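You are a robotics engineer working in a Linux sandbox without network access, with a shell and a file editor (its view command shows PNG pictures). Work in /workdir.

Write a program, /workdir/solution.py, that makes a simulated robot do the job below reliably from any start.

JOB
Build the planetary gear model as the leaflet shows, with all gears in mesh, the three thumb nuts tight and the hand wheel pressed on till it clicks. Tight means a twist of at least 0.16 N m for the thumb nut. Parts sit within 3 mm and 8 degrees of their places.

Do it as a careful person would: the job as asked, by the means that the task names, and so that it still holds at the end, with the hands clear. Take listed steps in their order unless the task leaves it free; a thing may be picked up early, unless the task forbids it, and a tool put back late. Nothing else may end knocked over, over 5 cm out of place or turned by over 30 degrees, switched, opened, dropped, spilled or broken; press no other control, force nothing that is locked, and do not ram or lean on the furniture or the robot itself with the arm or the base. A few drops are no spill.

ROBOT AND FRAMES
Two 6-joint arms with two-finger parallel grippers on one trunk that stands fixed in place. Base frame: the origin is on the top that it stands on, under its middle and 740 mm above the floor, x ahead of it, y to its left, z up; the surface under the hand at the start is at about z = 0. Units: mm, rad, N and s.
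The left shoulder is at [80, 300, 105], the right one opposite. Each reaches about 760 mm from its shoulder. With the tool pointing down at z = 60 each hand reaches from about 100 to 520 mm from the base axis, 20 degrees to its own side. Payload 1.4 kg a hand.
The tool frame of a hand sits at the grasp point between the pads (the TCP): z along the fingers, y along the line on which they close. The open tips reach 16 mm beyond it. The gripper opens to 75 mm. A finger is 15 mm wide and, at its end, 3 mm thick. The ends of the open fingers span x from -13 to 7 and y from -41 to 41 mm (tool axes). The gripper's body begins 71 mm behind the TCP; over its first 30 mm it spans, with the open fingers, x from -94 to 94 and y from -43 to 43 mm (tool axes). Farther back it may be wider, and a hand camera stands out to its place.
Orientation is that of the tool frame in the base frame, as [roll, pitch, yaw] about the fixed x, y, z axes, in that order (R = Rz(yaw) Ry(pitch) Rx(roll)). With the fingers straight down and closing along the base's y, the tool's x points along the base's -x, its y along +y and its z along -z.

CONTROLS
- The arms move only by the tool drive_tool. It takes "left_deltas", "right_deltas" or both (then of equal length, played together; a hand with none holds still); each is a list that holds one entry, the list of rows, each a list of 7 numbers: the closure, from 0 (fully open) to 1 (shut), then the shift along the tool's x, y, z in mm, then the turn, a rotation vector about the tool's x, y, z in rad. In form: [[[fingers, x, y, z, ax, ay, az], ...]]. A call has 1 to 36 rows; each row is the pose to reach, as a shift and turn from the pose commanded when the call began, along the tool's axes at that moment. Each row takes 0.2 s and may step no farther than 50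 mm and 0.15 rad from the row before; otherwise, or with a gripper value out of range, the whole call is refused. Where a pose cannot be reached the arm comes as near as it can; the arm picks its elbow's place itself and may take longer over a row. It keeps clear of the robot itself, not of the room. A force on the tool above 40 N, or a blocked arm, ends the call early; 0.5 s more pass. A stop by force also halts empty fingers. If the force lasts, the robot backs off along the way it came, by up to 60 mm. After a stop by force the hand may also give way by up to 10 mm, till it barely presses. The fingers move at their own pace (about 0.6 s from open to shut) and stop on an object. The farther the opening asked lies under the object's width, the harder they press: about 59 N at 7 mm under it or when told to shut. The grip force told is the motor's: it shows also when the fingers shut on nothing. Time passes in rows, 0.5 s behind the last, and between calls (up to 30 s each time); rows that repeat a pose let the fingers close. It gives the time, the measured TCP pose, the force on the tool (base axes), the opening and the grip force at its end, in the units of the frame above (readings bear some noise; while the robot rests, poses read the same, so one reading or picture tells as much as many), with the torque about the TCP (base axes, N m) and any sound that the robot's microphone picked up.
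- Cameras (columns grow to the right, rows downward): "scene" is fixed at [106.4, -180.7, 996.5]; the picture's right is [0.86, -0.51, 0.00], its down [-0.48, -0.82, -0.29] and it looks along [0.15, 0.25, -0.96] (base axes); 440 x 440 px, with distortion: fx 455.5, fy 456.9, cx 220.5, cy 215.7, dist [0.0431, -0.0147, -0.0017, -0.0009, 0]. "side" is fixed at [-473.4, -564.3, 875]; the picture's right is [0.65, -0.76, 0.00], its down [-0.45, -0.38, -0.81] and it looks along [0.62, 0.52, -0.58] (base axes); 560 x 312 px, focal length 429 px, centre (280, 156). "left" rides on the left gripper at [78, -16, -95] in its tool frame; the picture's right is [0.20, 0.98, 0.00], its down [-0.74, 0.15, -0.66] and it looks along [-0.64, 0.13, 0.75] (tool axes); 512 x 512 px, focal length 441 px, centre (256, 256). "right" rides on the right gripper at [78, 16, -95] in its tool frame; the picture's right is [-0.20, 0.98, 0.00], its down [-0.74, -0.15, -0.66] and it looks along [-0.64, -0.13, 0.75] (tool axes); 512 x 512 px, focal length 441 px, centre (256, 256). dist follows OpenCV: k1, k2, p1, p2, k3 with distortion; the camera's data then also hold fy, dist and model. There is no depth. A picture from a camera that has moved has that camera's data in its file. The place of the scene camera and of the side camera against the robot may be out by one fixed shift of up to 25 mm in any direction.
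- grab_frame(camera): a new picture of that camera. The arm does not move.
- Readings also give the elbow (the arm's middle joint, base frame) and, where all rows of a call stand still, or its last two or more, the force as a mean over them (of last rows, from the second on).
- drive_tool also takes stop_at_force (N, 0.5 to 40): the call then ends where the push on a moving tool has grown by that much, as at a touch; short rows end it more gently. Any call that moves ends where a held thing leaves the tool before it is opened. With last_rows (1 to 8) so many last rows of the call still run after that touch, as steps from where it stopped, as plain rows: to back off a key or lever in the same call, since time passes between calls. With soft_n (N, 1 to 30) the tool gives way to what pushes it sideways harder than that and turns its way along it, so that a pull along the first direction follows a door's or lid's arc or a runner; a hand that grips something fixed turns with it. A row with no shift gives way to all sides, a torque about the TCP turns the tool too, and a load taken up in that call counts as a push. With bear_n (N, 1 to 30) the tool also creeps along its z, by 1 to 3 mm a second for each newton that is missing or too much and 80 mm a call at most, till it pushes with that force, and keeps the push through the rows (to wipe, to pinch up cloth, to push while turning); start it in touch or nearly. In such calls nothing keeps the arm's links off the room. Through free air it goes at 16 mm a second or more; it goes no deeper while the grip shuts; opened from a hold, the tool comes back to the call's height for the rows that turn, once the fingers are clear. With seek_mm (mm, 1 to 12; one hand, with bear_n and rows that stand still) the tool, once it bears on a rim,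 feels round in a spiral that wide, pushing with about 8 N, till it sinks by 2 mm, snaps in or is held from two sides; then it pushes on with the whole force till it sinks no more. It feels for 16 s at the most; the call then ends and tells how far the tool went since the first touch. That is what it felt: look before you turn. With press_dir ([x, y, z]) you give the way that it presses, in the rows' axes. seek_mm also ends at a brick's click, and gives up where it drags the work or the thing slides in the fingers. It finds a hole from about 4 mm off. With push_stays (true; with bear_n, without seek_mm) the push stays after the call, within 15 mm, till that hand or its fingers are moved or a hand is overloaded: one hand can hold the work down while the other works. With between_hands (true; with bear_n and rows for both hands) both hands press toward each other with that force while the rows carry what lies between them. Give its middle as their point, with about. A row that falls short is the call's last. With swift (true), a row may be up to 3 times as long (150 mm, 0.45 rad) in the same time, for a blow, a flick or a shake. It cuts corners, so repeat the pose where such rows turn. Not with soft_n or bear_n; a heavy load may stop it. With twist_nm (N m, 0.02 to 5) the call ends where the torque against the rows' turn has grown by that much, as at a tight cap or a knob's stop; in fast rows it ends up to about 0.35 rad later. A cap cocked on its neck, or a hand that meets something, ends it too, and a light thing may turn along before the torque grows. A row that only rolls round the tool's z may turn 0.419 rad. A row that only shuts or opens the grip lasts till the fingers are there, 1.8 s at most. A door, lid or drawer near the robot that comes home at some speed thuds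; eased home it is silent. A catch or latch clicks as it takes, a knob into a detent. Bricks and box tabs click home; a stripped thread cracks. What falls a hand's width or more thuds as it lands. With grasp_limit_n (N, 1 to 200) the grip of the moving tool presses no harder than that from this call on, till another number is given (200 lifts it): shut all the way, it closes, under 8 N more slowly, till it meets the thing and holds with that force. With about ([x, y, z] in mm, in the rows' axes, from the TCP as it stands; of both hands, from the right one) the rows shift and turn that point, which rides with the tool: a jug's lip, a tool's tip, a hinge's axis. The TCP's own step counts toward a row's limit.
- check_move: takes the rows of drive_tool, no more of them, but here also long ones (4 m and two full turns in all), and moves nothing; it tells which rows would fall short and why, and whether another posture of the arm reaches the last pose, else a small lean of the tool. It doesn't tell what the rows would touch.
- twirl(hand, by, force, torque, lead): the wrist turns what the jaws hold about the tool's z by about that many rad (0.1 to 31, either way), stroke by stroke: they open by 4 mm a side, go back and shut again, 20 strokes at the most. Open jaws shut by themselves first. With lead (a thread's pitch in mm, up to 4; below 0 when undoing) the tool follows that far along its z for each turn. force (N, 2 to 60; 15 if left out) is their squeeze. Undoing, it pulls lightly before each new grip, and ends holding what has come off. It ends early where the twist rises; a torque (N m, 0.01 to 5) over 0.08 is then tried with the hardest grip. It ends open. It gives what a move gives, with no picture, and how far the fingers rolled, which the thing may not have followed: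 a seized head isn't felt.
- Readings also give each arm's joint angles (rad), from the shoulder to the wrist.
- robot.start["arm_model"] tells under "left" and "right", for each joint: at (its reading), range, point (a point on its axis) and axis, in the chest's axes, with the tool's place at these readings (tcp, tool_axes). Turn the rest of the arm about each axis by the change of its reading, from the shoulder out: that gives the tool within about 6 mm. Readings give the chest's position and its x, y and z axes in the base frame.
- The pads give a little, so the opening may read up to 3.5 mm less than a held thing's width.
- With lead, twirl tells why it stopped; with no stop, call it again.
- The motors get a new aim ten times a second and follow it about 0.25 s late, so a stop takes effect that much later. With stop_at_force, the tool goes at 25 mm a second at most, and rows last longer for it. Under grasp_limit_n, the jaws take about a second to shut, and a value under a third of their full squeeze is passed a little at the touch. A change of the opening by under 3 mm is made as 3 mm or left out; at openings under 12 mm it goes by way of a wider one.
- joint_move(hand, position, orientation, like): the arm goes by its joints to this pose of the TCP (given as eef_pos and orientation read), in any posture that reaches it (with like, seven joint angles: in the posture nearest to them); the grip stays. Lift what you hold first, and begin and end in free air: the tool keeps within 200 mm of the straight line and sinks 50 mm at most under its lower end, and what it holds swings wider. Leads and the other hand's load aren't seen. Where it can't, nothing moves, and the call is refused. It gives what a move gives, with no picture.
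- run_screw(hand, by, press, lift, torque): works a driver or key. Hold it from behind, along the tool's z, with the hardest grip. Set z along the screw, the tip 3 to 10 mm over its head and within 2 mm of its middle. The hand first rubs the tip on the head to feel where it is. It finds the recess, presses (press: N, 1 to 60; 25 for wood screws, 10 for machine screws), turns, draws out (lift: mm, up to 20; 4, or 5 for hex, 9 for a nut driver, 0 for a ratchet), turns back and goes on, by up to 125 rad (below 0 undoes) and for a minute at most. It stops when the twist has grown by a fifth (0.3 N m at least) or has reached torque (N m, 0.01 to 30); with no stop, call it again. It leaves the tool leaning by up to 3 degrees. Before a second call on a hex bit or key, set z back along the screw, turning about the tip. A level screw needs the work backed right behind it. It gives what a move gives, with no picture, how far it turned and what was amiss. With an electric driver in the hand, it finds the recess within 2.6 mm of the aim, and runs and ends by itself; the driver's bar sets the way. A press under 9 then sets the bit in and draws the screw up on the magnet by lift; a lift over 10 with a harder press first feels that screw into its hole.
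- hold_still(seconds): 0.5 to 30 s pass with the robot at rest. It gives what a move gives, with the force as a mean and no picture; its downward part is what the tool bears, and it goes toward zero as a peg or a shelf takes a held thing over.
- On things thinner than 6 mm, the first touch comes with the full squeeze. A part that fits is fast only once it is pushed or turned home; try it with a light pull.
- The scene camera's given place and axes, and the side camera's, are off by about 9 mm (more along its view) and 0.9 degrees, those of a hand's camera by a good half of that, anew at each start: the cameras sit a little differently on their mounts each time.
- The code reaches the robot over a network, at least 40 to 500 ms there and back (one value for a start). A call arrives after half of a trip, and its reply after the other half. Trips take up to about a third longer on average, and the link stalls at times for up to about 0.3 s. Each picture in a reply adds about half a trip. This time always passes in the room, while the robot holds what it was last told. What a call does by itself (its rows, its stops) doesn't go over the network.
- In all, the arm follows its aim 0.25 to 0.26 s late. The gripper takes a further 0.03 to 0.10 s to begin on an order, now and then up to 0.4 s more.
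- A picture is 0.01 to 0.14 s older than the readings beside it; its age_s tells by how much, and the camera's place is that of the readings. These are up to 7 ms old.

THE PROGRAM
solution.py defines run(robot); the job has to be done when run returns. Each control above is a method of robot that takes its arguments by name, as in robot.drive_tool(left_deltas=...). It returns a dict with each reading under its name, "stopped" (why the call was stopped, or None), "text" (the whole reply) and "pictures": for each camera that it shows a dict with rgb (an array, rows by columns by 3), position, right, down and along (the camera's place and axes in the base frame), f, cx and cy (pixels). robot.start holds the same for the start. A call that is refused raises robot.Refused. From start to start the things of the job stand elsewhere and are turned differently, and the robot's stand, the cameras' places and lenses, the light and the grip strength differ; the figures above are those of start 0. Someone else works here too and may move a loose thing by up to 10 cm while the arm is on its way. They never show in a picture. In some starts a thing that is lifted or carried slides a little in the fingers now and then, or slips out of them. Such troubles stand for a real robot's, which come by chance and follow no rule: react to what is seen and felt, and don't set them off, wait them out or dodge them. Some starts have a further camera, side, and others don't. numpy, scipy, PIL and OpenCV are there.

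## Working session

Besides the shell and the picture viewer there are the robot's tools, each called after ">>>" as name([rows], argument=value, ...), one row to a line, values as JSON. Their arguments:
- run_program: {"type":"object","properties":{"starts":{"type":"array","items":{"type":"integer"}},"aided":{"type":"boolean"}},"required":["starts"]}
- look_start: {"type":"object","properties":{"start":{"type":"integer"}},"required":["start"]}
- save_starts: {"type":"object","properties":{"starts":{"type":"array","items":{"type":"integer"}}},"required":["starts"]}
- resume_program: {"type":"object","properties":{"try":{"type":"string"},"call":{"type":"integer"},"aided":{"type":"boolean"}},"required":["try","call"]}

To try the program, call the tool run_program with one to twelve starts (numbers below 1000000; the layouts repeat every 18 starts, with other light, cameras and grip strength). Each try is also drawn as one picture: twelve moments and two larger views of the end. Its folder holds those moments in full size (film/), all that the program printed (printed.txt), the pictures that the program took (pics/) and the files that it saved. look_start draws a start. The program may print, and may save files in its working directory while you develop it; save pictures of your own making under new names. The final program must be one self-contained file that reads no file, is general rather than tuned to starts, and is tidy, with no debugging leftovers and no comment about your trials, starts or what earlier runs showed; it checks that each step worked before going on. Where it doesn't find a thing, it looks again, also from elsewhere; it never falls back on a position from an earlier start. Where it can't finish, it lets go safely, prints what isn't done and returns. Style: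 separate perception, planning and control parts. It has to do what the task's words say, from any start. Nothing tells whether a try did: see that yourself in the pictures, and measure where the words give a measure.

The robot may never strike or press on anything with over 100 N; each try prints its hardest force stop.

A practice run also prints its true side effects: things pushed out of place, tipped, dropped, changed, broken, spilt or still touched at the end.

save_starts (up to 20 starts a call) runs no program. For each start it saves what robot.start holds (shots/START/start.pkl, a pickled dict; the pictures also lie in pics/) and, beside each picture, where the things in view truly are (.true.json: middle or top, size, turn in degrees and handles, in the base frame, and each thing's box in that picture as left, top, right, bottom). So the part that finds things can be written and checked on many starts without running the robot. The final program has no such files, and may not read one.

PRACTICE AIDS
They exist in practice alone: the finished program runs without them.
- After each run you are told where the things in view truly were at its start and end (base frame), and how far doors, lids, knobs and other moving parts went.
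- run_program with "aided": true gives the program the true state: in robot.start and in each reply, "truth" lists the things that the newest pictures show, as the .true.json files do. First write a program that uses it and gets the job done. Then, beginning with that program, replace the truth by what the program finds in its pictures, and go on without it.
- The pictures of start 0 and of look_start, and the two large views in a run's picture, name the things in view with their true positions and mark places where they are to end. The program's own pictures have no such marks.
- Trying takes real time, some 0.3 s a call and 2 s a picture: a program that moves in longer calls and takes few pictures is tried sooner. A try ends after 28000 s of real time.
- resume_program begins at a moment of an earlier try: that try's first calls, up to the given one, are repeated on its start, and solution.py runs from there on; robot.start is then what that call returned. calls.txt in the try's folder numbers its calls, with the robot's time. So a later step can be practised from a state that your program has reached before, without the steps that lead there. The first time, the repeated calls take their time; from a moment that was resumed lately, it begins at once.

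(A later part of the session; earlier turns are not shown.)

View /workdir/view/a.png

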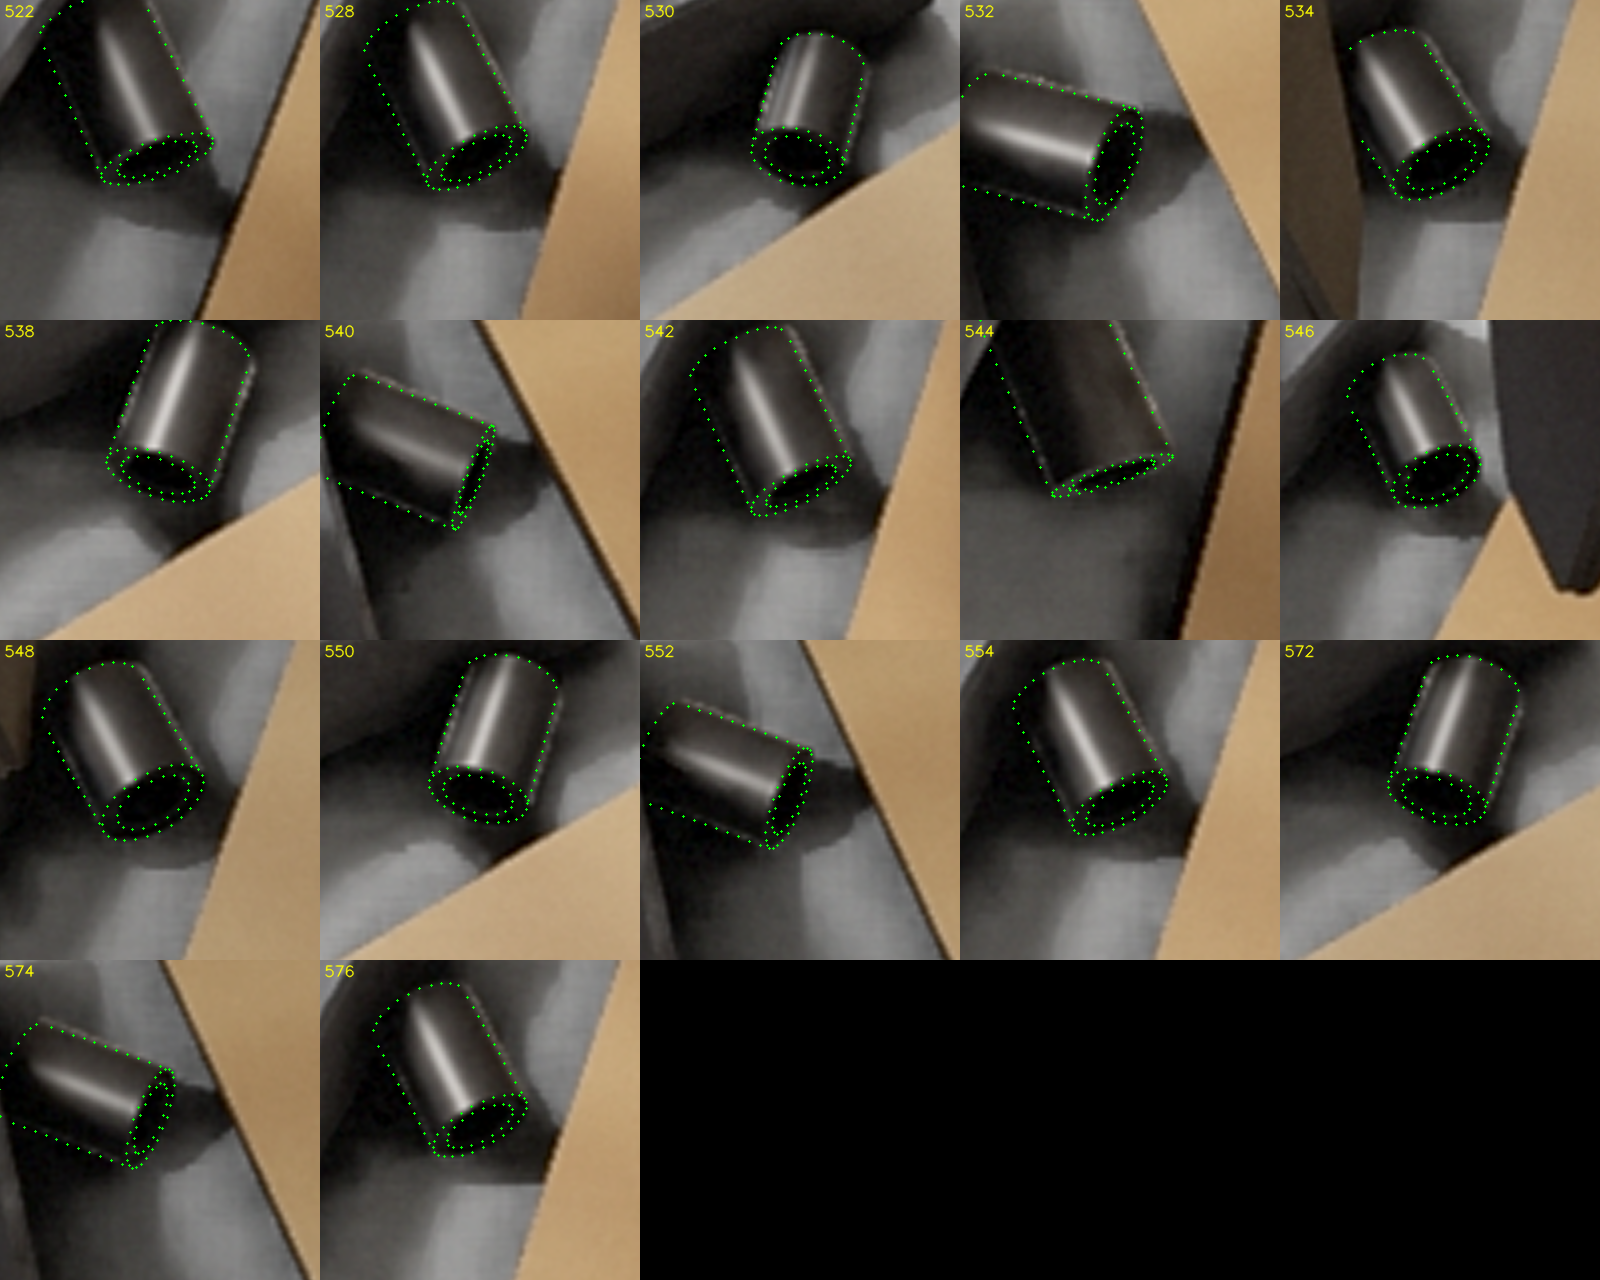

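```bash
cd /workdir && ls && wc -l src/* && cat src/20*.py
```

```text
__pycache__
an1.py
an2.py
base0.py
build.py
c1.py
case.py
chk.pkl
chk2.pkl
conv.py
core.py
crop.py
d1.py
d2.py
d3.py
det.pkl
dev.py
devlib.py
dv.py
e.py
ed.py
err0.py
exp.py
fing.pkl
fing0.py
fing1.py
fit1.py
geo0.py
geo1.py
hooks.py
kin0.py
lg.sh
lint.py
m1.py
m2.py
mode.txt
mont.py
mot.pkl
o.txt
o1.py
o10.py
o11.py
o12.py
o13.py
o14.py
o15.py
o16.py
o17.py
o18.py
o19.py
o2.py
o20.py
o21.py
o22.py
o23.py
o24.py
o25.py
o26.py
o27.py
o28.py
o29.py
o3.py
o30.py
o31.py
o32.py
o33.py
o34.py
o4.py
o5.py
o6.py
o7.py
o8.py
o9.py
obs.pkl
off.py
old
ov.py
ovc.py
p1.pkl
pics
press.pkl
r1.txt
r2.txt
reg.py
resume.txt
runs
sc1.py
self_all.pkl
selfp.npy
shots
solution.py
src
start0
sun.pkl
sv.py
t1.py
t2.py
t3.py
t4.py
t5.py
t6.py
t7.py
t8.py
t9.py
tri.py
truth.py
use.sh
view
vis0.py
    14 src/00_head.py
   178 src/10_geometry.py
   353 src/20_shapes.py
   450 src/30_vision.py
   224 src/40_map.py
   335 src/45_scene.py
   350 src/50_plan.py
   278 src/60_hand.py
   173 src/70_survey.py
   422 src/80_job.py
  2777 total

# ======================================================================
# Shapes: what the parts look like. An edge is a row of (point, tangent).
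# ======================================================================

def line(a, b, step):
    a, b = np.array(a, float), np.array(b, float)
    length = norm(b - a)
    n = max(1, int(round(length / step)))
    return np.c_[a + (np.arange(n)[:, None] + 0.5) / n * (b - a), np.tile((b - a) / length, (n, 1))]


def arc(r, z, step, middle=0.0, span=2 * PI, centre=(0, 0)):
    n = max(1, int(round(r * span / step)))
    a = middle + ((np.arange(n) + 0.5) / n - 0.5) * span
    return np.c_[centre[0] + r * np.cos(a), centre[1] + r * np.sin(a), z + 0 * a, -np.sin(a), np.cos(a), 0 * a]


def near_arc(r, z, step, eye, centre=(0, 0), far=False):
    return arc(r, z, step, bearing_of(eye[:2] - centre) + PI * far, 2.7, centre)


def rim(r, z, step, eye, facing):
    """The outer circle of a face that looks up (1) or down (-1): all of it if the face is seen, else its near side."""
    return arc(r, z, step) if (eye[2] - z) * facing > 0 else near_arc(r, z, step, eye)


def flanks(r, z0, z1, step, eye, centre=(0, 0)):
    """The two lines along which a cylinder's side turns out of sight."""
    d = eye[:2] - centre
    half = np.arccos(min(1, r / max(norm(d), 1e-6)))
    a, b = (np.r_[centre, 0] + r * ray(bearing_of(d) + s * half) for s in (1, -1))
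    return np.r_[line(a + z0 * UP, a + z1 * UP, step), line(b + z1 * UP, b + z0 * UP, step)]


def repeated(edges, count):
    turns = [rz(2 * PI * k / count).T for k in range(count)]
    return np.vstack([np.c_[edges[:, :3] @ R, edges[:, 3:] @ R] for R in turns])


def teeth(count, root, tip, root_half, tip_half, z, step):
    """The face outline of a gear that has a tooth on its x axis."""
    return repeated(np.r_[
        line((root, -root_half, z), (tip, -tip_half, z), step), line((tip, tip_half, z), (root, root_half, z), step),
        arc(np.hypot(root, root_half), z, step, PI / count, 2 * PI / count - 2.6 * root_half / root)], count)


def behind_tubes(points, eye, tubes):
    """Which points are hidden by upright tubes (x, y, inner radius, outer radius, bottom, top)."""
    x, y, inner, outer, z0, z1 = np.array(tubes, float).T[:, :, None]
    d = eye - points
    rise = np.where(np.abs(d[:, 2]) < 1e-6, 1e-6, d[:, 2])
    s0, s1 = np.clip(np.sort([(z0 - points[:, 2]) / rise, (z1 - points[:, 2]) / rise], 0), 0, 1)
    ox, oy = points[:, 0] - x, points[:, 1] - y
    nearest = np.clip(-(ox * d[:, 0] + oy * d[:, 1]) / (d[:, 0] ** 2 + d[:, 1] ** 2 + 1e-9), s0, s1)
    r0, r1, least = (np.hypot(ox + s * d[:, 0], oy + s * d[:, 1]) for s in (s0, s1, nearest))
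    return ((s1 > s0) & (least < outer) & (np.maximum(r0, r1) > inner)).any(0)


class Shape:
    name = ""
    radius = height = 0.0
    period = 0.0            # the turn that maps it onto itself; 0 if it is round
    levels = (0.0, 6.0)     # heights at which it may rest: table and parts board
    face = None             # height of the face by which it is found, if not the top
    foot = 0.0              # height at which its full width begins
    tumble = PI / 2         # how far it can lie from upright; past a right angle only if its two ends differ
    dark = False            # whether it is darker than anything behind it
    crank = 0.0             # the height of a handle that stands somewhere on its top

    def tubes(self):
        """Tubes that make up the body."""
        return [(0, 0, -1, self.radius, 0, self.height)]

    def edges(self, eye, step):
        raise NotImplementedError

    def plainness(self, eye):
        """How well its outline shows from this side, against that of other shapes."""
        return 1.0

    def steady_edges(self, eye, step):
        """The edges that stay where they are when the part turns on its seat."""
        return self.edges(eye, step)

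    def hides(self, points, eye, grow):
        return behind_tubes(points, eye, np.array(self.tubes()) + np.array([0, 0, -1, 1, -1, 1]) * grow)

    def outline(self, eye, step):
        edges = self.edges(eye, step)
        return edges[~self.hides(edges[:, :3], eye, -0.6)]

    def against_background(self, edges, eye):
        """Those of these edges that do not have the part itself behind them."""
        return edges[~self.hides(edges[:, :3], -10 * eye, -0.6)]

    @cached_property
    def hull(self):
        """Points on the outside of the body."""
        return np.vstack([arc(r, z, r / 3, centre=(x, y))[:, :3] for x, y, _, r, *ends in self.tubes() for z in ends])

    @property
    def middle(self):
        return (self.foot + self.height) / 2 * UP

    def centred(self, R, point):
        """Its pose when it is turned by R and has its middle at a point."""
        return pose(R, point - R @ self.middle)

    def askew(self, tilt):
        """How far it is from upright at this tilt."""
        return min(tilt, PI - tilt) if self.tumble <= PI / 2 else tilt

    def lowest(self, T):
        return apply(T, self.hull)[:, 2].min()

    def orientations(self):
        """A coarse grid of all the ways in which it can lie."""
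        spins = np.arange(0, self.period, min(PI / 18, self.period / 2)) if self.period else [0.0]
        return [rz(way) @ ry(tilt) @ rz(spin - way) for tilt in np.arange(0, self.tumble + 0.1, PI / 10) for spin in spins
                for way in np.linspace(0, 2 * PI, int(1 + 20 * abs(np.sin(tilt))), endpoint=False)]


class Bush(Shape):
    """A round part with a bore and like ends. `circles` (radius, depth) are seen on its faces."""

    def __init__(self, name, radius, height, circles, foot=0.0, levels=Shape.levels):
        self.name, self.radius, self.height = name, radius, height
        self.circles, self.foot, self.levels = circles, foot, levels

    def tubes(self):
        return [(0, 0, 4.3, self.radius, self.foot, self.height)]

    def edges(self, eye, step):
        r, h = self.radius, self.height
        faces = [arc(r, h - depth if eye[2] > h else depth, step) for r, depth in self.circles if not 0 < eye[2] < h]
        return np.vstack([rim(r, h, step, eye, 1), rim(r, self.foot, step, eye, -1),
                          flanks(r, self.foot + 0.5, h - 0.5, step, eye), *faces])


class Nut(Bush):
    tumble, hub = PI, 8.0

    def tubes(self):
        return super().tubes() + [(0, 0, 4.3, self.hub, 0, self.foot)]

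    def from_above(self, eye):
        return eye[2] > self.height + 0.3 * norm(eye)

    def plainness(self, eye):
        return 1.0 if self.from_above(eye) else 0.88

    def edges(self, eye, step):
        if self.from_above(eye):
            return super().edges(eye, step)
        hub = np.r_[arc(self.hub - 0.3, 0.3, step), flanks(self.hub, 0.5, self.foot - 0.5, step, eye)]
        steps = [near_arc(self.hub, z, step, eye) for z in (0.3, self.foot - 0.5) if eye[2] < -0.6 * norm(eye)]
        return np.vstack([super().edges(eye, step), self.against_background(hub, eye), *steps])


class Planet(Shape):
    name, radius, height, period, tumble = "planet gear", 20.5, 12.0, PI / 6, PI
    tooth = (14.42, 20.15, 1.85, 0.69)
    bore, pocket = 7.45, 11.1

    def tubes(self):
        return [(0, 0, self.bore, 18.0, 0, self.height)]

    def edge_on(self, eye):
        return abs(eye[2] - self.height / 2) < 0.2 * norm(eye)

    def plainness(self, eye):
        return 0.8 if self.edge_on(eye) else 1.0

    def all_teeth(self, step):
        tips = repeated(line((self.tooth[1], 0, 1), (self.tooth[1], 0, self.height - 1), step), 12)
        return np.vstack([teeth(12, *self.tooth, z, step) for z in (0, self.height)] + [tips])

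    def edges(self, eye, step):
        if self.edge_on(eye):
            return self.against_background(self.all_teeth(step), eye)
        radius, z = (self.bore, self.height) if eye[2] > 0 else (self.pocket, 0)
        return np.r_[teeth(12, *self.tooth, z, step), arc(radius, z, step)]

    def steady_edges(self, eye, step):
        return arc(self.bore, self.height, step)


class Sun(Shape):
    name, radius, height, period, face = "sun gear", 20.5, 46.0, PI / 6, 12.0
    shaft, shoulder, stub, crown, tumble = 7.9, 36.0, 4.9, 3.8, 2.1

    def tubes(self):
        return [(0, 0, -1, 18.0, 0, self.face), (0, 0, -1, self.shaft + 0.3, 0, self.shoulder),
                (0, 0, -1, self.stub, 0, self.height - 0.6)]

    def plainness(self, eye):
        return 0.8

    def edges(self, eye, step):
        if eye[2] > self.face + 0.45 * norm(eye):
            return np.r_[teeth(12, *Planet.tooth, self.face, step), self.steady_edges(eye, step)]
        edges = np.r_[PLANET.all_teeth(step), arc(self.shaft - 0.4, self.shoulder, step), arc(self.crown, self.height, step),
                      self.steady_edges(eye, step)]
        return np.vstack([self.against_background(edges, eye), *[arc(4.2, 0, step)] * int(eye[2] < -0.2 * norm(eye))])

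    def steady_edges(self, eye, step):
        steep = eye[2] - self.height > norm(eye[:2])
        return np.r_[near_arc(self.shaft, self.face, step, eye),
                     flanks(self.shaft, self.face + 1, self.shoulder - 1, step, eye),
                     flanks(self.stub, self.shoulder + 1, self.height - 1.5, step, eye),
                     near_arc(*((self.stub, self.height - 1.1) if steep else (self.crown, self.height)), step, eye, far=True)]


class Ring(Shape):
    name, radius, height, period, tumble = "ring gear", 66.0, 20.0, PI / 18, 0.7
    tooth = (57.2, 53.6, 2.62, 1.05)

    def tubes(self):
        return [(0, 0, 54.0, self.radius, 0, self.height)]

    def edges(self, eye, step):
        r, h = self.radius, self.height
        return np.r_[arc(r, h, step), near_arc(r, 0, step, eye), flanks(r, 1, h - 1, step, eye),
                     teeth(36, *self.tooth, h, step)]

    def steady_edges(self, eye, step):
        return np.zeros((0, 6))


class Bridge(Shape):
    name, radius, height, period, levels = "bridge", 47.0, 6.0, 2 * PI / 3, (0.0, 6.0, 20.0)
    span, end, crotch, hole, bore, tumble = 36.0, 11.0, 17.2, 4.15, 8.3, 0.7

    def tubes(self):
        return [(0, 0, self.bore, 17.0, 0, self.height)] + [
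            (*r * ray(k * self.period)[:2], inner, 11.5, 0, self.height)
            for k in range(3) for r, inner in ((22, -1), (self.span, self.hole))]

    def contour(self, z, step):
        corner = self.crotch * ray(PI / 3)
        d = corner - self.span * ray(0)
        half = bearing_of(d) - np.arccos(self.end / norm(d))
        a, b = corner + z * UP, self.span * ray(0) + self.end * ray(half) + z * UP
        mirror = np.array([1, -1, 1])
        return repeated(np.r_[line(a * mirror, b * mirror, step), arc(self.end, z, step, 0, 2 * half, (self.span, 0)),
                              line(b, a, step)], 3)

    def edges(self, eye, step):
        low = self.contour(0, step)
        sight = (eye - low[:, :3]) / norm(eye)
        return np.r_[self.contour(self.height, step), low[np.cross(sight, low[:, 3:])[:, 2] > 0.25],
                     repeated(arc(self.hole, self.height, step, centre=(self.span, 0)), 3), arc(self.bore, self.height, step)]


class Wheel(Shape):
    """Red all over and with rounded edges, so only its silhouette is plain."""
    name, radius, height, foot = "hand wheel", 21.9, 22.0, 12.7
    fillet, hub, crank, tumble = 1.5, 9.0, 17.0, PI

    def plainness(self, eye):
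        return 0.85

    def tubes(self):
        return [(0, 0, -1, self.radius, self.foot, self.height), (0, 0, -1, self.hub, 0, self.foot)]

    def edges(self, eye, step):
        bottom, top = self.foot + self.fillet, self.height - self.fillet
        edges = arc(self.radius - self.fillet, 0, step)
        out, sight = edges[:, :3] / (self.radius - self.fillet), eye - edges[:, :3] - self.middle
        slope = np.arctan(-np.sum(sight * out, 1) / sight[:, 2])[:, None]
        edges[:, :3] += self.fillet * (np.cos(slope) * out + np.sin(slope) * UP) + np.where(slope > 0, top, bottom) * UP
        below = [rim(self.hub, 0, step, eye, -1)] if eye[2] < 0.4 * norm(eye) else []
        return np.vstack([edges, flanks(self.radius, bottom, top, 2 * step, eye), *below])


class Base(Shape):
    """The slate with its pins. Its frame lies in the middle of its top, x toward a post."""
    name, radius, height, period, levels = "base", 75.0, 0.0, 2 * PI, (25.0,)
    bevel, shank, thread, post_top, thread_foot, pin_top = 1.35, 3.75, 4.03, 51.0, 36.4, 28.0
    posts = [36.0 * ray(k * 2 * PI / 3) for k in range(3)]

    def __init__(self):
        self.mounted = []       # (shape, pose) of the parts that are on it

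    def tubes(self):
        pins = [(*p[:2], -1, self.shank, 0, self.post_top - 1) for p in self.posts] + [(0, 0, -1, self.shank, 0, self.pin_top - 2)]
        return pins + [(*apply(T, (x, y, 0))[:2], inner, outer, z0 + T[2, 3], z1 + T[2, 3])
                       for shape, T in self.mounted for x, y, inner, outer, z0, z1 in shape.tubes()]

    def hides(self, points, eye, grow):
        on_top = points + (eye - points) * points[:, 2:] / np.minimum(points[:, 2:] - eye[2], -1)
        return (points[:, 2] < -4) & (np.abs(on_top[:, :2]).max(1) < self.radius + grow) | super().hides(points, eye, grow)

    def edges(self, eye, step):
        edges = []
        for k in range(4):
            R = rz(k * PI / 2)
            reach, z = (self.radius, -self.bevel) if eye @ R[:, 0] - self.radius + eye[2] > 0 else (self.radius - self.bevel, 0)
            edges.append(line(R @ (reach, -73, z), R @ (reach, 73, z), 2 * step))
        for c in (p[:2] for p in self.posts):
            edges += [flanks(self.shank, 2, self.thread_foot - 1, 2 * step, eye, c), near_arc(self.shank, 0, step, eye, c),
                      flanks(self.thread, self.thread_foot + 1, self.post_top - 2, step, eye, c),
                      near_arc(self.thread, self.thread_foot, step, eye, c), arc(3.0, self.post_top, step, centre=c)]
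        edges += [flanks(self.shank, 2, self.pin_top - 3, 2 * step, eye), near_arc(self.shank, 0, step, eye),
                  near_arc(self.shank, self.pin_top - 1.9, step, eye), arc(2.3, self.pin_top, step)]
        for shape, T in self.mounted:
            own = shape.steady_edges(apply(inverse(T), eye), step * (1 if shape is SUN else 2))
            edges.append(np.c_[apply(T, own[:, :3]), own[:, 3:] @ T[:3, :3].T])
        return np.vstack(edges)


class Bench(Shape):
    """The near corner of the wooden bench to the left of the table. Its frame lies on top of that corner."""
    name, radius, period, top, thickness = "bench", 100.0, 2 * PI, 117.0, 32.0

    def outline(self, eye, step):
        return np.vstack([line((0, 0, z), (*end, z), 2 * step) for z in (0, -self.thickness) for end in ((220, 0), (0, 130))])


SPACER = Bush("spacer", 9.08, 8.0, [(4.08, 0.65)], foot=0.15)
BEARING = Bush("bearing", 11.05, 7.0, [(9.3, 0.0), (6.0, 0.0)], levels=(0.0, 6.0, 14.0))
SLEEVE = Bush("sleeve", 6.5, 18.0, [(4.6, 0.0)])
NUT = Nut("thumb nut", 12.15, 14.4, [(4.0, 0.0)], foot=4.5)
PLANET, SUN, RING, BRIDGE, WHEEL = Planet(), Sun(), Ring(), Bridge(), Wheel()

# Corners of the finger on the tool's +y side; y is counted from its pad.
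FINGER = np.array([[-52.1, 2.5, -37.3], [-17.95, 0.1, 0.2], [-4.96, 0.07, 14.7], [5.55, 0, 14.4],
                   [6.0, 2.7, 15.3], [6.1, 7.6, -12.4], [6.4, 23.0, -49.6], [6.2, 3.0, -55.0]])
FINGER_ROOT = np.array([[6, 0, -70], [6, 26, -70], [-70, 0, -60], [-70, 20, -60], [6, 0, -12]])
TIP = 16.0


def on_finger(points, side, opening):
    return np.asarray(points, float) * (1, side, 1) + (0, side * opening / 2, 0)


class Fingers(Shape):
    dark = True

    def __init__(self, opening):
        self.opening = opening

    def outline(self, eye, step):
        edges = []
        for side in (1, -1):
            corner = on_finger(FINGER, side, self.opening)
            outside = side * eye[1] - self.opening / 2
            pairs = [(3, 4), (4, 5), (5, 6)] + [(0, 1), (1, 2), (2, 3)] * int(outside < -4) + [(7, 3)] * int(outside > 3)
            for a, b in (corner[list(pair[::side])] for pair in pairs):
                edges.append(line(a + 0.08 * (b - a), b - 0.08 * (b - a), step * (1 if min(a[2], b[2]) > 0 else 2.5)))
        return np.vstack(edges)
```

```bash
cd /workdir && cat src/45*.py
```

```text
def trust(thing):
    """The evidence that a part is where the map has it."""
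    return sum(max(score - 0.5, -0.12) for score in thing.scores.values())


class Floor:
    """What the table top looks like from above: bare, covered by a wooden board, or neither."""
    ORIGIN, GRAIN, SIZE = np.array([-60.0, -700.0]), 3.0, (240, 480)

    def __init__(self):
        self.votes = np.zeros((3, *self.SIZE), np.float32)
        self.points = np.dstack([*np.indices(self.SIZE) * self.GRAIN + self.ORIGIN[:, None, None], np.full(self.SIZE, 4.0)])

    def add(self, view):
        points = apply(inverse(view.camera), self.points)
        uv = view.picture.project(points)
        weight = view.picture.shows(uv) * (points[..., 2] > 20) * ramp(norm(points, axis=2), 450, 200) ** 2
        r, g, b = np.moveaxis(sample(view.picture.image, uv), 2, 0) + 1
        wood = (b / r < 0.7) & (g / r < 0.9) & (g / r > 0.55) & (r > 35)
        bare = (np.abs(b / r - 1) < 0.22) & (np.abs(g / r - 1) < 0.14) & (r > 45)
        self.votes += weight * np.array([bare, wood, ~(wood | bare)])

    def at(self, grid, points):
        cells = np.clip(np.round((np.asarray(points)[..., :2] - self.ORIGIN) / self.GRAIN).astype(int), 0, np.array(self.SIZE) - 1)
        return grid[cells[..., 0], cells[..., 1]]

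    def heights(self):
        wood = np.uint8(self.votes[1] > self.votes[0])
        wood = cv2.morphologyEx(cv2.morphologyEx(wood, cv2.MORPH_OPEN, np.ones((3, 3))), cv2.MORPH_CLOSE, np.ones((13, 13)))
        return 6.0 * cv2.morphologyEx(wood, cv2.MORPH_OPEN, np.ones((17, 17)))

    def coverage(self):
        return cv2.blur(np.minimum(self.votes.sum(0), 1), (41, 41))

    def room(self):
        """The distance from each cell to the nearest one that is not bare table."""
        bare = np.uint8(self.votes[0] > self.votes[1] + self.votes[2])
        return self.GRAIN * cv2.distanceTransform(cv2.morphologyEx(bare, cv2.MORPH_CLOSE, np.ones((2, 2))), cv2.DIST_L2, 3)


class Room:
    """What stands round the work: the bench to its left, the leaflet behind it, the wall to its right."""

    def __init__(self):
        self.middle = self.bench = None
        self.doubt = 12.0       # how far the bench may be from where it is taken to be

    def place(self, base):
        self.middle, self.bench = base[:2], shift(base[0], base[1] + 403, Bench.top)

    def find_bench(self, view):
        """Measures where the bench stands. Tells whether the view shows it."""
        fit = fit_shape(view.picture, Bench(), inverse(view.camera) @ self.bench, np.diag([10, 8, 2, 0.005, 0.005, 0.03]) ** 2)
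        if fit.seen < 0.5 or fit.score < 0.3:
            return False
        self.bench, self.doubt = view.camera @ fit.pose, 4.0
        return True

    def gap(self, balls):
        """How far these balls keep from all this."""
        if self.middle is None:
            return np.inf
        x, y, z = (apply(inverse(self.bench), balls[:, :3]) + (self.doubt, self.doubt, 0)).T
        bench, upon_bench = beyond(-x, -y, z), beyond(55 - x, 30 - y, z - 120)
        x, y, z = (balls[:, :3] - (*self.middle, 0)).T
        leaflet_stand = beyond(0.9 * (185 + 0.5 * z - x), np.abs(y) - 250, z - 290)
        return (np.min([bench, upon_bench, leaflet_stand, y + 630], 0) - balls[:, 3]).min()

    def overlap(self, point, radius):
        """How far a circle round a point has to move to the right to be clear of the bench."""
        if self.middle is None:
            return 0.0
        x, y, _ = apply(inverse(self.bench), point) + self.doubt
        return max(0.0, y + np.sqrt(radius ** 2 - min(x, 0) ** 2)) if x > -radius else 0.0


class Scene:
    """Keeps track of the base and of the loose parts through the views of both hands."""

    def __init__(self, arms):
        self.map, self.floor, self.room = Map(arms), Floor(), Room()
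        self.model, self.base = Base(), None
        self.greys = {}         # for each calibrated arm, the colours in which its camera saw the slate
        self.misses = []        # places at which a part could not be taken
        self.dim = []           # places at which a part shows only faintly

    @property
    def parts(self):
        return [thing for thing in self.map.things if thing is not self.base]

    def bodies(self, but=None):
        """Everything known to stand about, as (shape, pose)."""
        return [(t.shape, t.pose) for t in self.map.things if t is not but and (t is self.base or trust(t) > 0)]

    def in_front(self, view, but=None, extra=()):
        """The bodies near a view's line of sight, in the camera's frame."""
        back = inverse(view.camera)
        bodies = [(shape, back @ T) for shape, T in [*self.bodies(but), *extra]]
        return [(shape, T) for shape, T in bodies if T[2, 3] > 0 and (np.abs(T[:2, 3]) < 0.6 * T[2, 3] + 1.5 * shape.radius).all()]

    def track(self, view, thing, extra=(), least=0.6):
        """Fits a known thing where it should be in a view. None if it is not in sight."""
        T = inverse(view.camera) @ thing.pose
        if norm(T[:3, 3]) > min(600 if thing is self.base else 430, (view.camera[2, 3] - thing.position[2]) / 0.3):
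            return None
        others = self.in_front(view, thing, extra)
        if view.picture.visible(thing.shape, T, others)[1] < least:
            return None
        slack = (0.5, 0.5, 0.5, 0, 0, 0) if thing is self.base else (1.5, 1.5, 1.5, 0.01, 0.01, 0.01)
        fit = fit_shape(view.picture, thing.shape, T, 4 * self.map.doubt(view, thing) + np.diag(slack) ** 2, others)
        fit.score += 0.15 * any(norm(apply(thing.pose, thing.shape.middle) - place) < 8 for place in self.dim)
        return fit

    def observe(self, view, extra=(), parts=None, shaded=None):
        """Refines the map with what a view shows of the base and of these parts (of all, if none are named).

        `shaded` is a part right under the hand, of which fewer and fainter edges will do."""
        if view not in self.map.views:
            self.map.views.append(view)
        if view.arm not in self.greys and not self.calibrate(view):
            return
        for group in ([self.base], self.parts if parts is None else parts):
            for thing in (t for t in group if t not in view.fits):
                least = 0.2 if thing is self.base else 0.35 if thing is shaded or thing.shape.radius > 40 else 0.6
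                fit = self.track(view, thing, extra, least)
                if fit:
                    thing.scores[view.number] = fit.score
                    if fit.score > (0.35 if thing in (self.base, shaded) else 0.48):
                        view.fits[thing] = fit
            self.map.solve(1)
        if self.base in view.fits and not self.model.mounted:
            self.balance(view)

    def calibrate(self, view):
        """Ties an arm to the map by a first sight of the base."""
        fit = find_base(view.picture, view.camera, self.model, loose=True)
        if fit:
            self.base = self.base or self.map.add(self.model, view.camera @ fit.pose)
            view.fits[self.base], self.greys[view.arm] = fit, []
            self.map.solve(4)
            self.room.place(self.base.position)
        return fit is not None

    def refind_base(self, view, extra=(), anywhere=False):
        """Looks for a base that has been moved: close by, or anywhere in the view. Tells whether it is found."""
        others = self.in_front(view, self.base, extra)
        spread = (8, 8, 1, 0.005, 0.005, 0.08)
        fit = fit_shape(view.picture, self.model, inverse(view.camera) @ self.base.pose, np.diag(spread) ** 2, others)
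        if fit.score < 0.38 and anywhere:
            fit = find_base(view.picture, view.camera, self.model, False, others) or fit
        if fit.score < 0.38 or fit.seen < 0.2:
            return False
        view.fits[self.renew(self.base, spread, view.camera @ fit.pose)] = fit
        self.map.views += [view] * (view not in self.map.views)
        self.map.solve(2)
        return True

    def balance(self, view):
        uv = view.picture.project(apply(view.fits[self.base].pose, arc(58, 0, 10)[:, :3]))
        uv = uv[view.picture.shows(uv)]
        if len(uv) > 15:
            grey = np.median(sample(view.picture.rgb, uv[None])[0], 0) + 1.0
            self.greys[view.arm].append(grey / grey.mean())
            view.arm.balance = 1 / np.median(self.greys[view.arm], 0)

    def explore(self, view, shapes, raised=0.0, tumbled=False):
        """Adds the parts of these shapes that a view shows and the map lacks: on the table, or raised on the base."""
        def wanted(shape, T):
            known = any(t.shape is shape and norm(t.position[:2] - T[:2, 3]) < 1.5 * shape.radius for t in self.parts)
            supported = not raised or norm(T[:2, 3] - self.base.position[:2]) < 100
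            resting = -10 < shape.lowest(T) - raised < 32 and (tumbled or tilt_of(T) < 0.8)
            on_robot = norm(T[:2, 3]) < 50 or any((np.abs(T[:2, 3] - arm.linkage.foot[:2]) < (30, 100)).all() for arm in self.map.arms)
            free = -50 < T[0, 3] < 600 and not on_robot and self.room.gap(np.array([(*T[:3, 3], 0)])) > -self.room.doubt
            mounted = any(s is shape and norm((self.base.pose @ seat - T)[:2, 3]) < shape.radius for s, seat in self.model.mounted)
            return not known and supported and resting and free and not mounted

        for shape, fit in detect(view.picture, view.camera, shapes, wanted, self.in_front(view), raised, tumbled):
            thing = self.map.add(shape, view.camera @ fit.pose, (10, 10, 10, 0.2, 0.2, 0.2))
            thing.scores[view.number], view.fits[thing] = fit.score, fit
        self.map.solve(2)

    def reorient(self, thing, views):
        """Tries a part in all the ways it can lie against these views together, and enters it anew if another is better."""
        shape, middle = thing.shape, apply(thing.pose, thing.shape.middle)
        sights = [(view.picture, inverse(view.camera), self.in_front(view, thing)) for view in views]

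        def merit(T):
            return sum(picture.slide(shape, back @ T, 3, others)[0] for picture, back, others in sights)

        turned_over = [thing.pose[:3, :3] @ rx(PI)] * (shape.tumble == PI)
        best = max((shape.centred(R, middle) for R in shape.orientations() + turned_over), key=merit)
        if len(views) > 1 and merit(best) > merit(thing.pose):
            self.discard(thing)
            self.map.add(shape, best, (2, 2, 2, 0.07, 0.07, 0.07))

    def hiding_places(self, views, shape):
        """Clusters of free points on and round the base that have a shape's colour in all views that show them, with these sights."""
        tints = [cv2.GaussianBlur(np.float32(side_colour(shape)(view.picture.image)), (0, 0), 5) for view in views]
        for cell in np.mgrid[-120:121:16, -120:121:16, -13:36:16].reshape(3, -1).T:
            local = cell + np.mgrid[-7:8:2, -7:8:2, -7:8:2].reshape(3, -1).T
            slate = beyond(*(np.abs(local[:, :2]) - Base.radius).T, local[:, 2])
            points, sights = apply(self.base.pose, local), []
            free = np.minimum(slate, to_tubes(local, self.model.tubes()).min(0)) > 4
            for view, tint in zip(views, tints):
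                back, eye = inverse(view.camera), apply(inverse(self.base.pose), view.camera[:3, 3])
                uv = view.picture.project(apply(back, points))
                shown = free & view.picture.shows(uv)
                if shown.any():
                    shown &= ~self.model.hides(local, eye, 0)
                    free &= ~shown | (sample(tint, uv[None]).ravel() > 0.8)
                    sights.append((view.picture, back, shown))
            free &= sum(shown for *_, shown in sights) >= 3
            if free.any():
                yield points[free], [(picture, back, shown[free]) for picture, back, shown in sights if shown[free].any()]

    def comb(self, views, shape):
        """Enters the likeliest part of a shape on or beside the base that these views show only when taken together."""
        starts = sorted((fit_jointly(sights, shape, points) for points, sights in self.hiding_places(views, shape)),
                        key=lambda start: -start[0])
        tried, best = [], (0.0, None)
        for _, T in starts:
            middle = apply(T, shape.middle)
            if len(tried) < 8 and all(norm(middle[:2] - place[:2]) > 9 for place in tried + self.misses):
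                tried.append(middle)
                self.dim.append(middle)
                thing = self.map.add(shape, T, (2, 2, 2, 0.15, 0.15, 0.15))
                for view in views:
                    self.observe(view, parts=[thing])
                best = max(best, (trust(thing) * (len(thing.scores) > 2), thing.pose), key=lambda item: item[0])
                self.discard(thing)
                self.dim.pop()
        if best[1] is not None:
            self.dim.append(apply(best[1], shape.middle))
            self.map.add(shape, best[1], (2, 2, 2, 0.1, 0.1, 0.1))

    def note_part(self, shape, T):
        """Enters a part that a hand has left at T."""
        self.map.add(shape, T, (2, 2, 1, 0.01, 0.01, 0.03)).scores[None] = 1.5
        self.map.solve(1)

    def missed(self, thing):
        """How often a hand has failed to take a part at this place."""
        return sum(norm(place[:2] - thing.position[:2]) < 8 for place in self.misses)

    def discard(self, thing):
        for view in self.map.views:
            view.fits.pop(thing, None)
        self.map.remove(thing)

    def weed(self):
        """Checks all parts against all open views, and drops those that these do not bear out."""
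        for _ in range(2):
            for view in self.map.views:
                self.observe(view)
                view.picture.forget()
            kept = []
            for thing in sorted(self.parts, key=trust, reverse=True):
                clash = any(max(t.shape.radius, thing.shape.radius) < 25 and norm(t.position - thing.position)
                            < 0.8 * (t.shape.radius + thing.shape.radius) for t in kept)
                if trust(thing) > 0 and not clash:
                    kept.append(thing)
                else:
                    self.discard(thing)

    def settle(self):
        """Notes what the open views show of the table top, and closes them."""
        for view in self.map.views:
            if view.arm in self.greys:
                self.floor.add(view)
                view.picture.forget()
        self.map.fold()

    def renew(self, thing, spread, T=None):
        """Allows for a thing having been moved by about this much, or to T. Gives its new entry in the map."""
        new = self.map.add(thing.shape, thing.pose if T is None else T, spread)
        new.scores = dict(thing.scores)
        self.base = new if thing is self.base else self.base
        self.map.remove(thing)
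        return new

    def fit_held(self, view, load):
        """Measures how a part lies in the fingers; it may have slid since it was taken."""
        back, others = inverse(view.arm.mount), self.in_front(view)
        others = [(shape, T) for shape, T in others if shape is self.model]
        to_part = adjoint(pose(load.expected[:3, :3].T))
        firm, slid = (to_part @ np.diag(s) ** 2 @ to_part.T for s in ((0.8, 0.5, 0.7, 0.008, 0.02, 0.05), (4, 1, 4, 0.03, 0.15, 0.15)))
        fit = fit_shape(view.picture, load.shape, back @ load.expected, firm, others, shaded=True)
        other = fit_shape(view.picture, load.shape, back @ load.pose, slid, others, shaded=True)
        if other.score > fit.score + 0.05 + 0.3 * tilt_of(inverse(fit.pose) @ other.pose):
            fit, load.expected = other, view.arm.mount @ other.pose
        if fit.score > 0.28:
            load.pose = view.arm.mount @ fit.pose
        return fit

    def fit_mounted(self, view, shape, seat, extra=(), turn=0.02, lift=1.0):
        """Fits a part near a seat on the base. Gives its pose in the base's frame, and the fit."""
        rest = Base()
        rest.mounted = [(s, T) for s, T in self.model.mounted if s is not shape or norm(T[:3, 3] - seat[:3, 3]) > 1]
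        base = inverse(view.camera) @ self.base.pose
        others = [(rest, base)] + [(s, inverse(view.camera) @ T) for s, T in extra]
        doubt = np.diag([0.6, 0.6, lift, 0.02 * lift, 0.02 * lift, turn]) ** 2
        fit = fit_shape(view.picture, shape, base @ seat, doubt, others, shaded=True)
        return inverse(base) @ fit.pose, fit

    def find_on_pin(self, view, shape, seat, top):
        """The pose, in the base's frame, of a part that is on its pin at any height up to `top`. None if it is not seen."""
        best, least = None, 0.36
        for z in np.arange(0, top - seat[2, 3] + 2, 3):
            T, fit = self.fit_mounted(view, shape, shift(z=z) @ seat, turn=0.15, lift=1.5)
            if fit.score > least and fit.seen > 0.25:
                best, least = pose(rz(yaw_of(T)), (*seat[:2, 3], T[2, 3])), fit.score + 0.06 * (z == 0)
        return best

    def fit_gears(self, view, extra=()):
        """Measures how the mounted gears are turned. Gives the seats of those in view, each with whether its gear is on it."""
        seats = []
        for k, (shape, T) in enumerate(self.model.mounted):
            if shape in (SUN, PLANET):
                found, fit = self.fit_mounted(view, shape, T, extra, turn=0.15, lift=0.3)
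                if fit.score > 0.4 and fit.seen > 0.2:
                    self.model.mounted[k] = shape, pose(rz(yaw_of(found)), T[:3, 3])
                if fit.seen > 0.35 and shape is PLANET:
                    seats.append((k, fit.score > 0.45 and found[2, 3] < T[2, 3] + 1.3))
        return seats


@dataclass
class Load:
    """A part in a hand: its pose in the tool's frame as measured, and as the grasp lets one expect."""
    shape: Shape
    pose: np.ndarray
    expected: np.ndarray
    width: float
```

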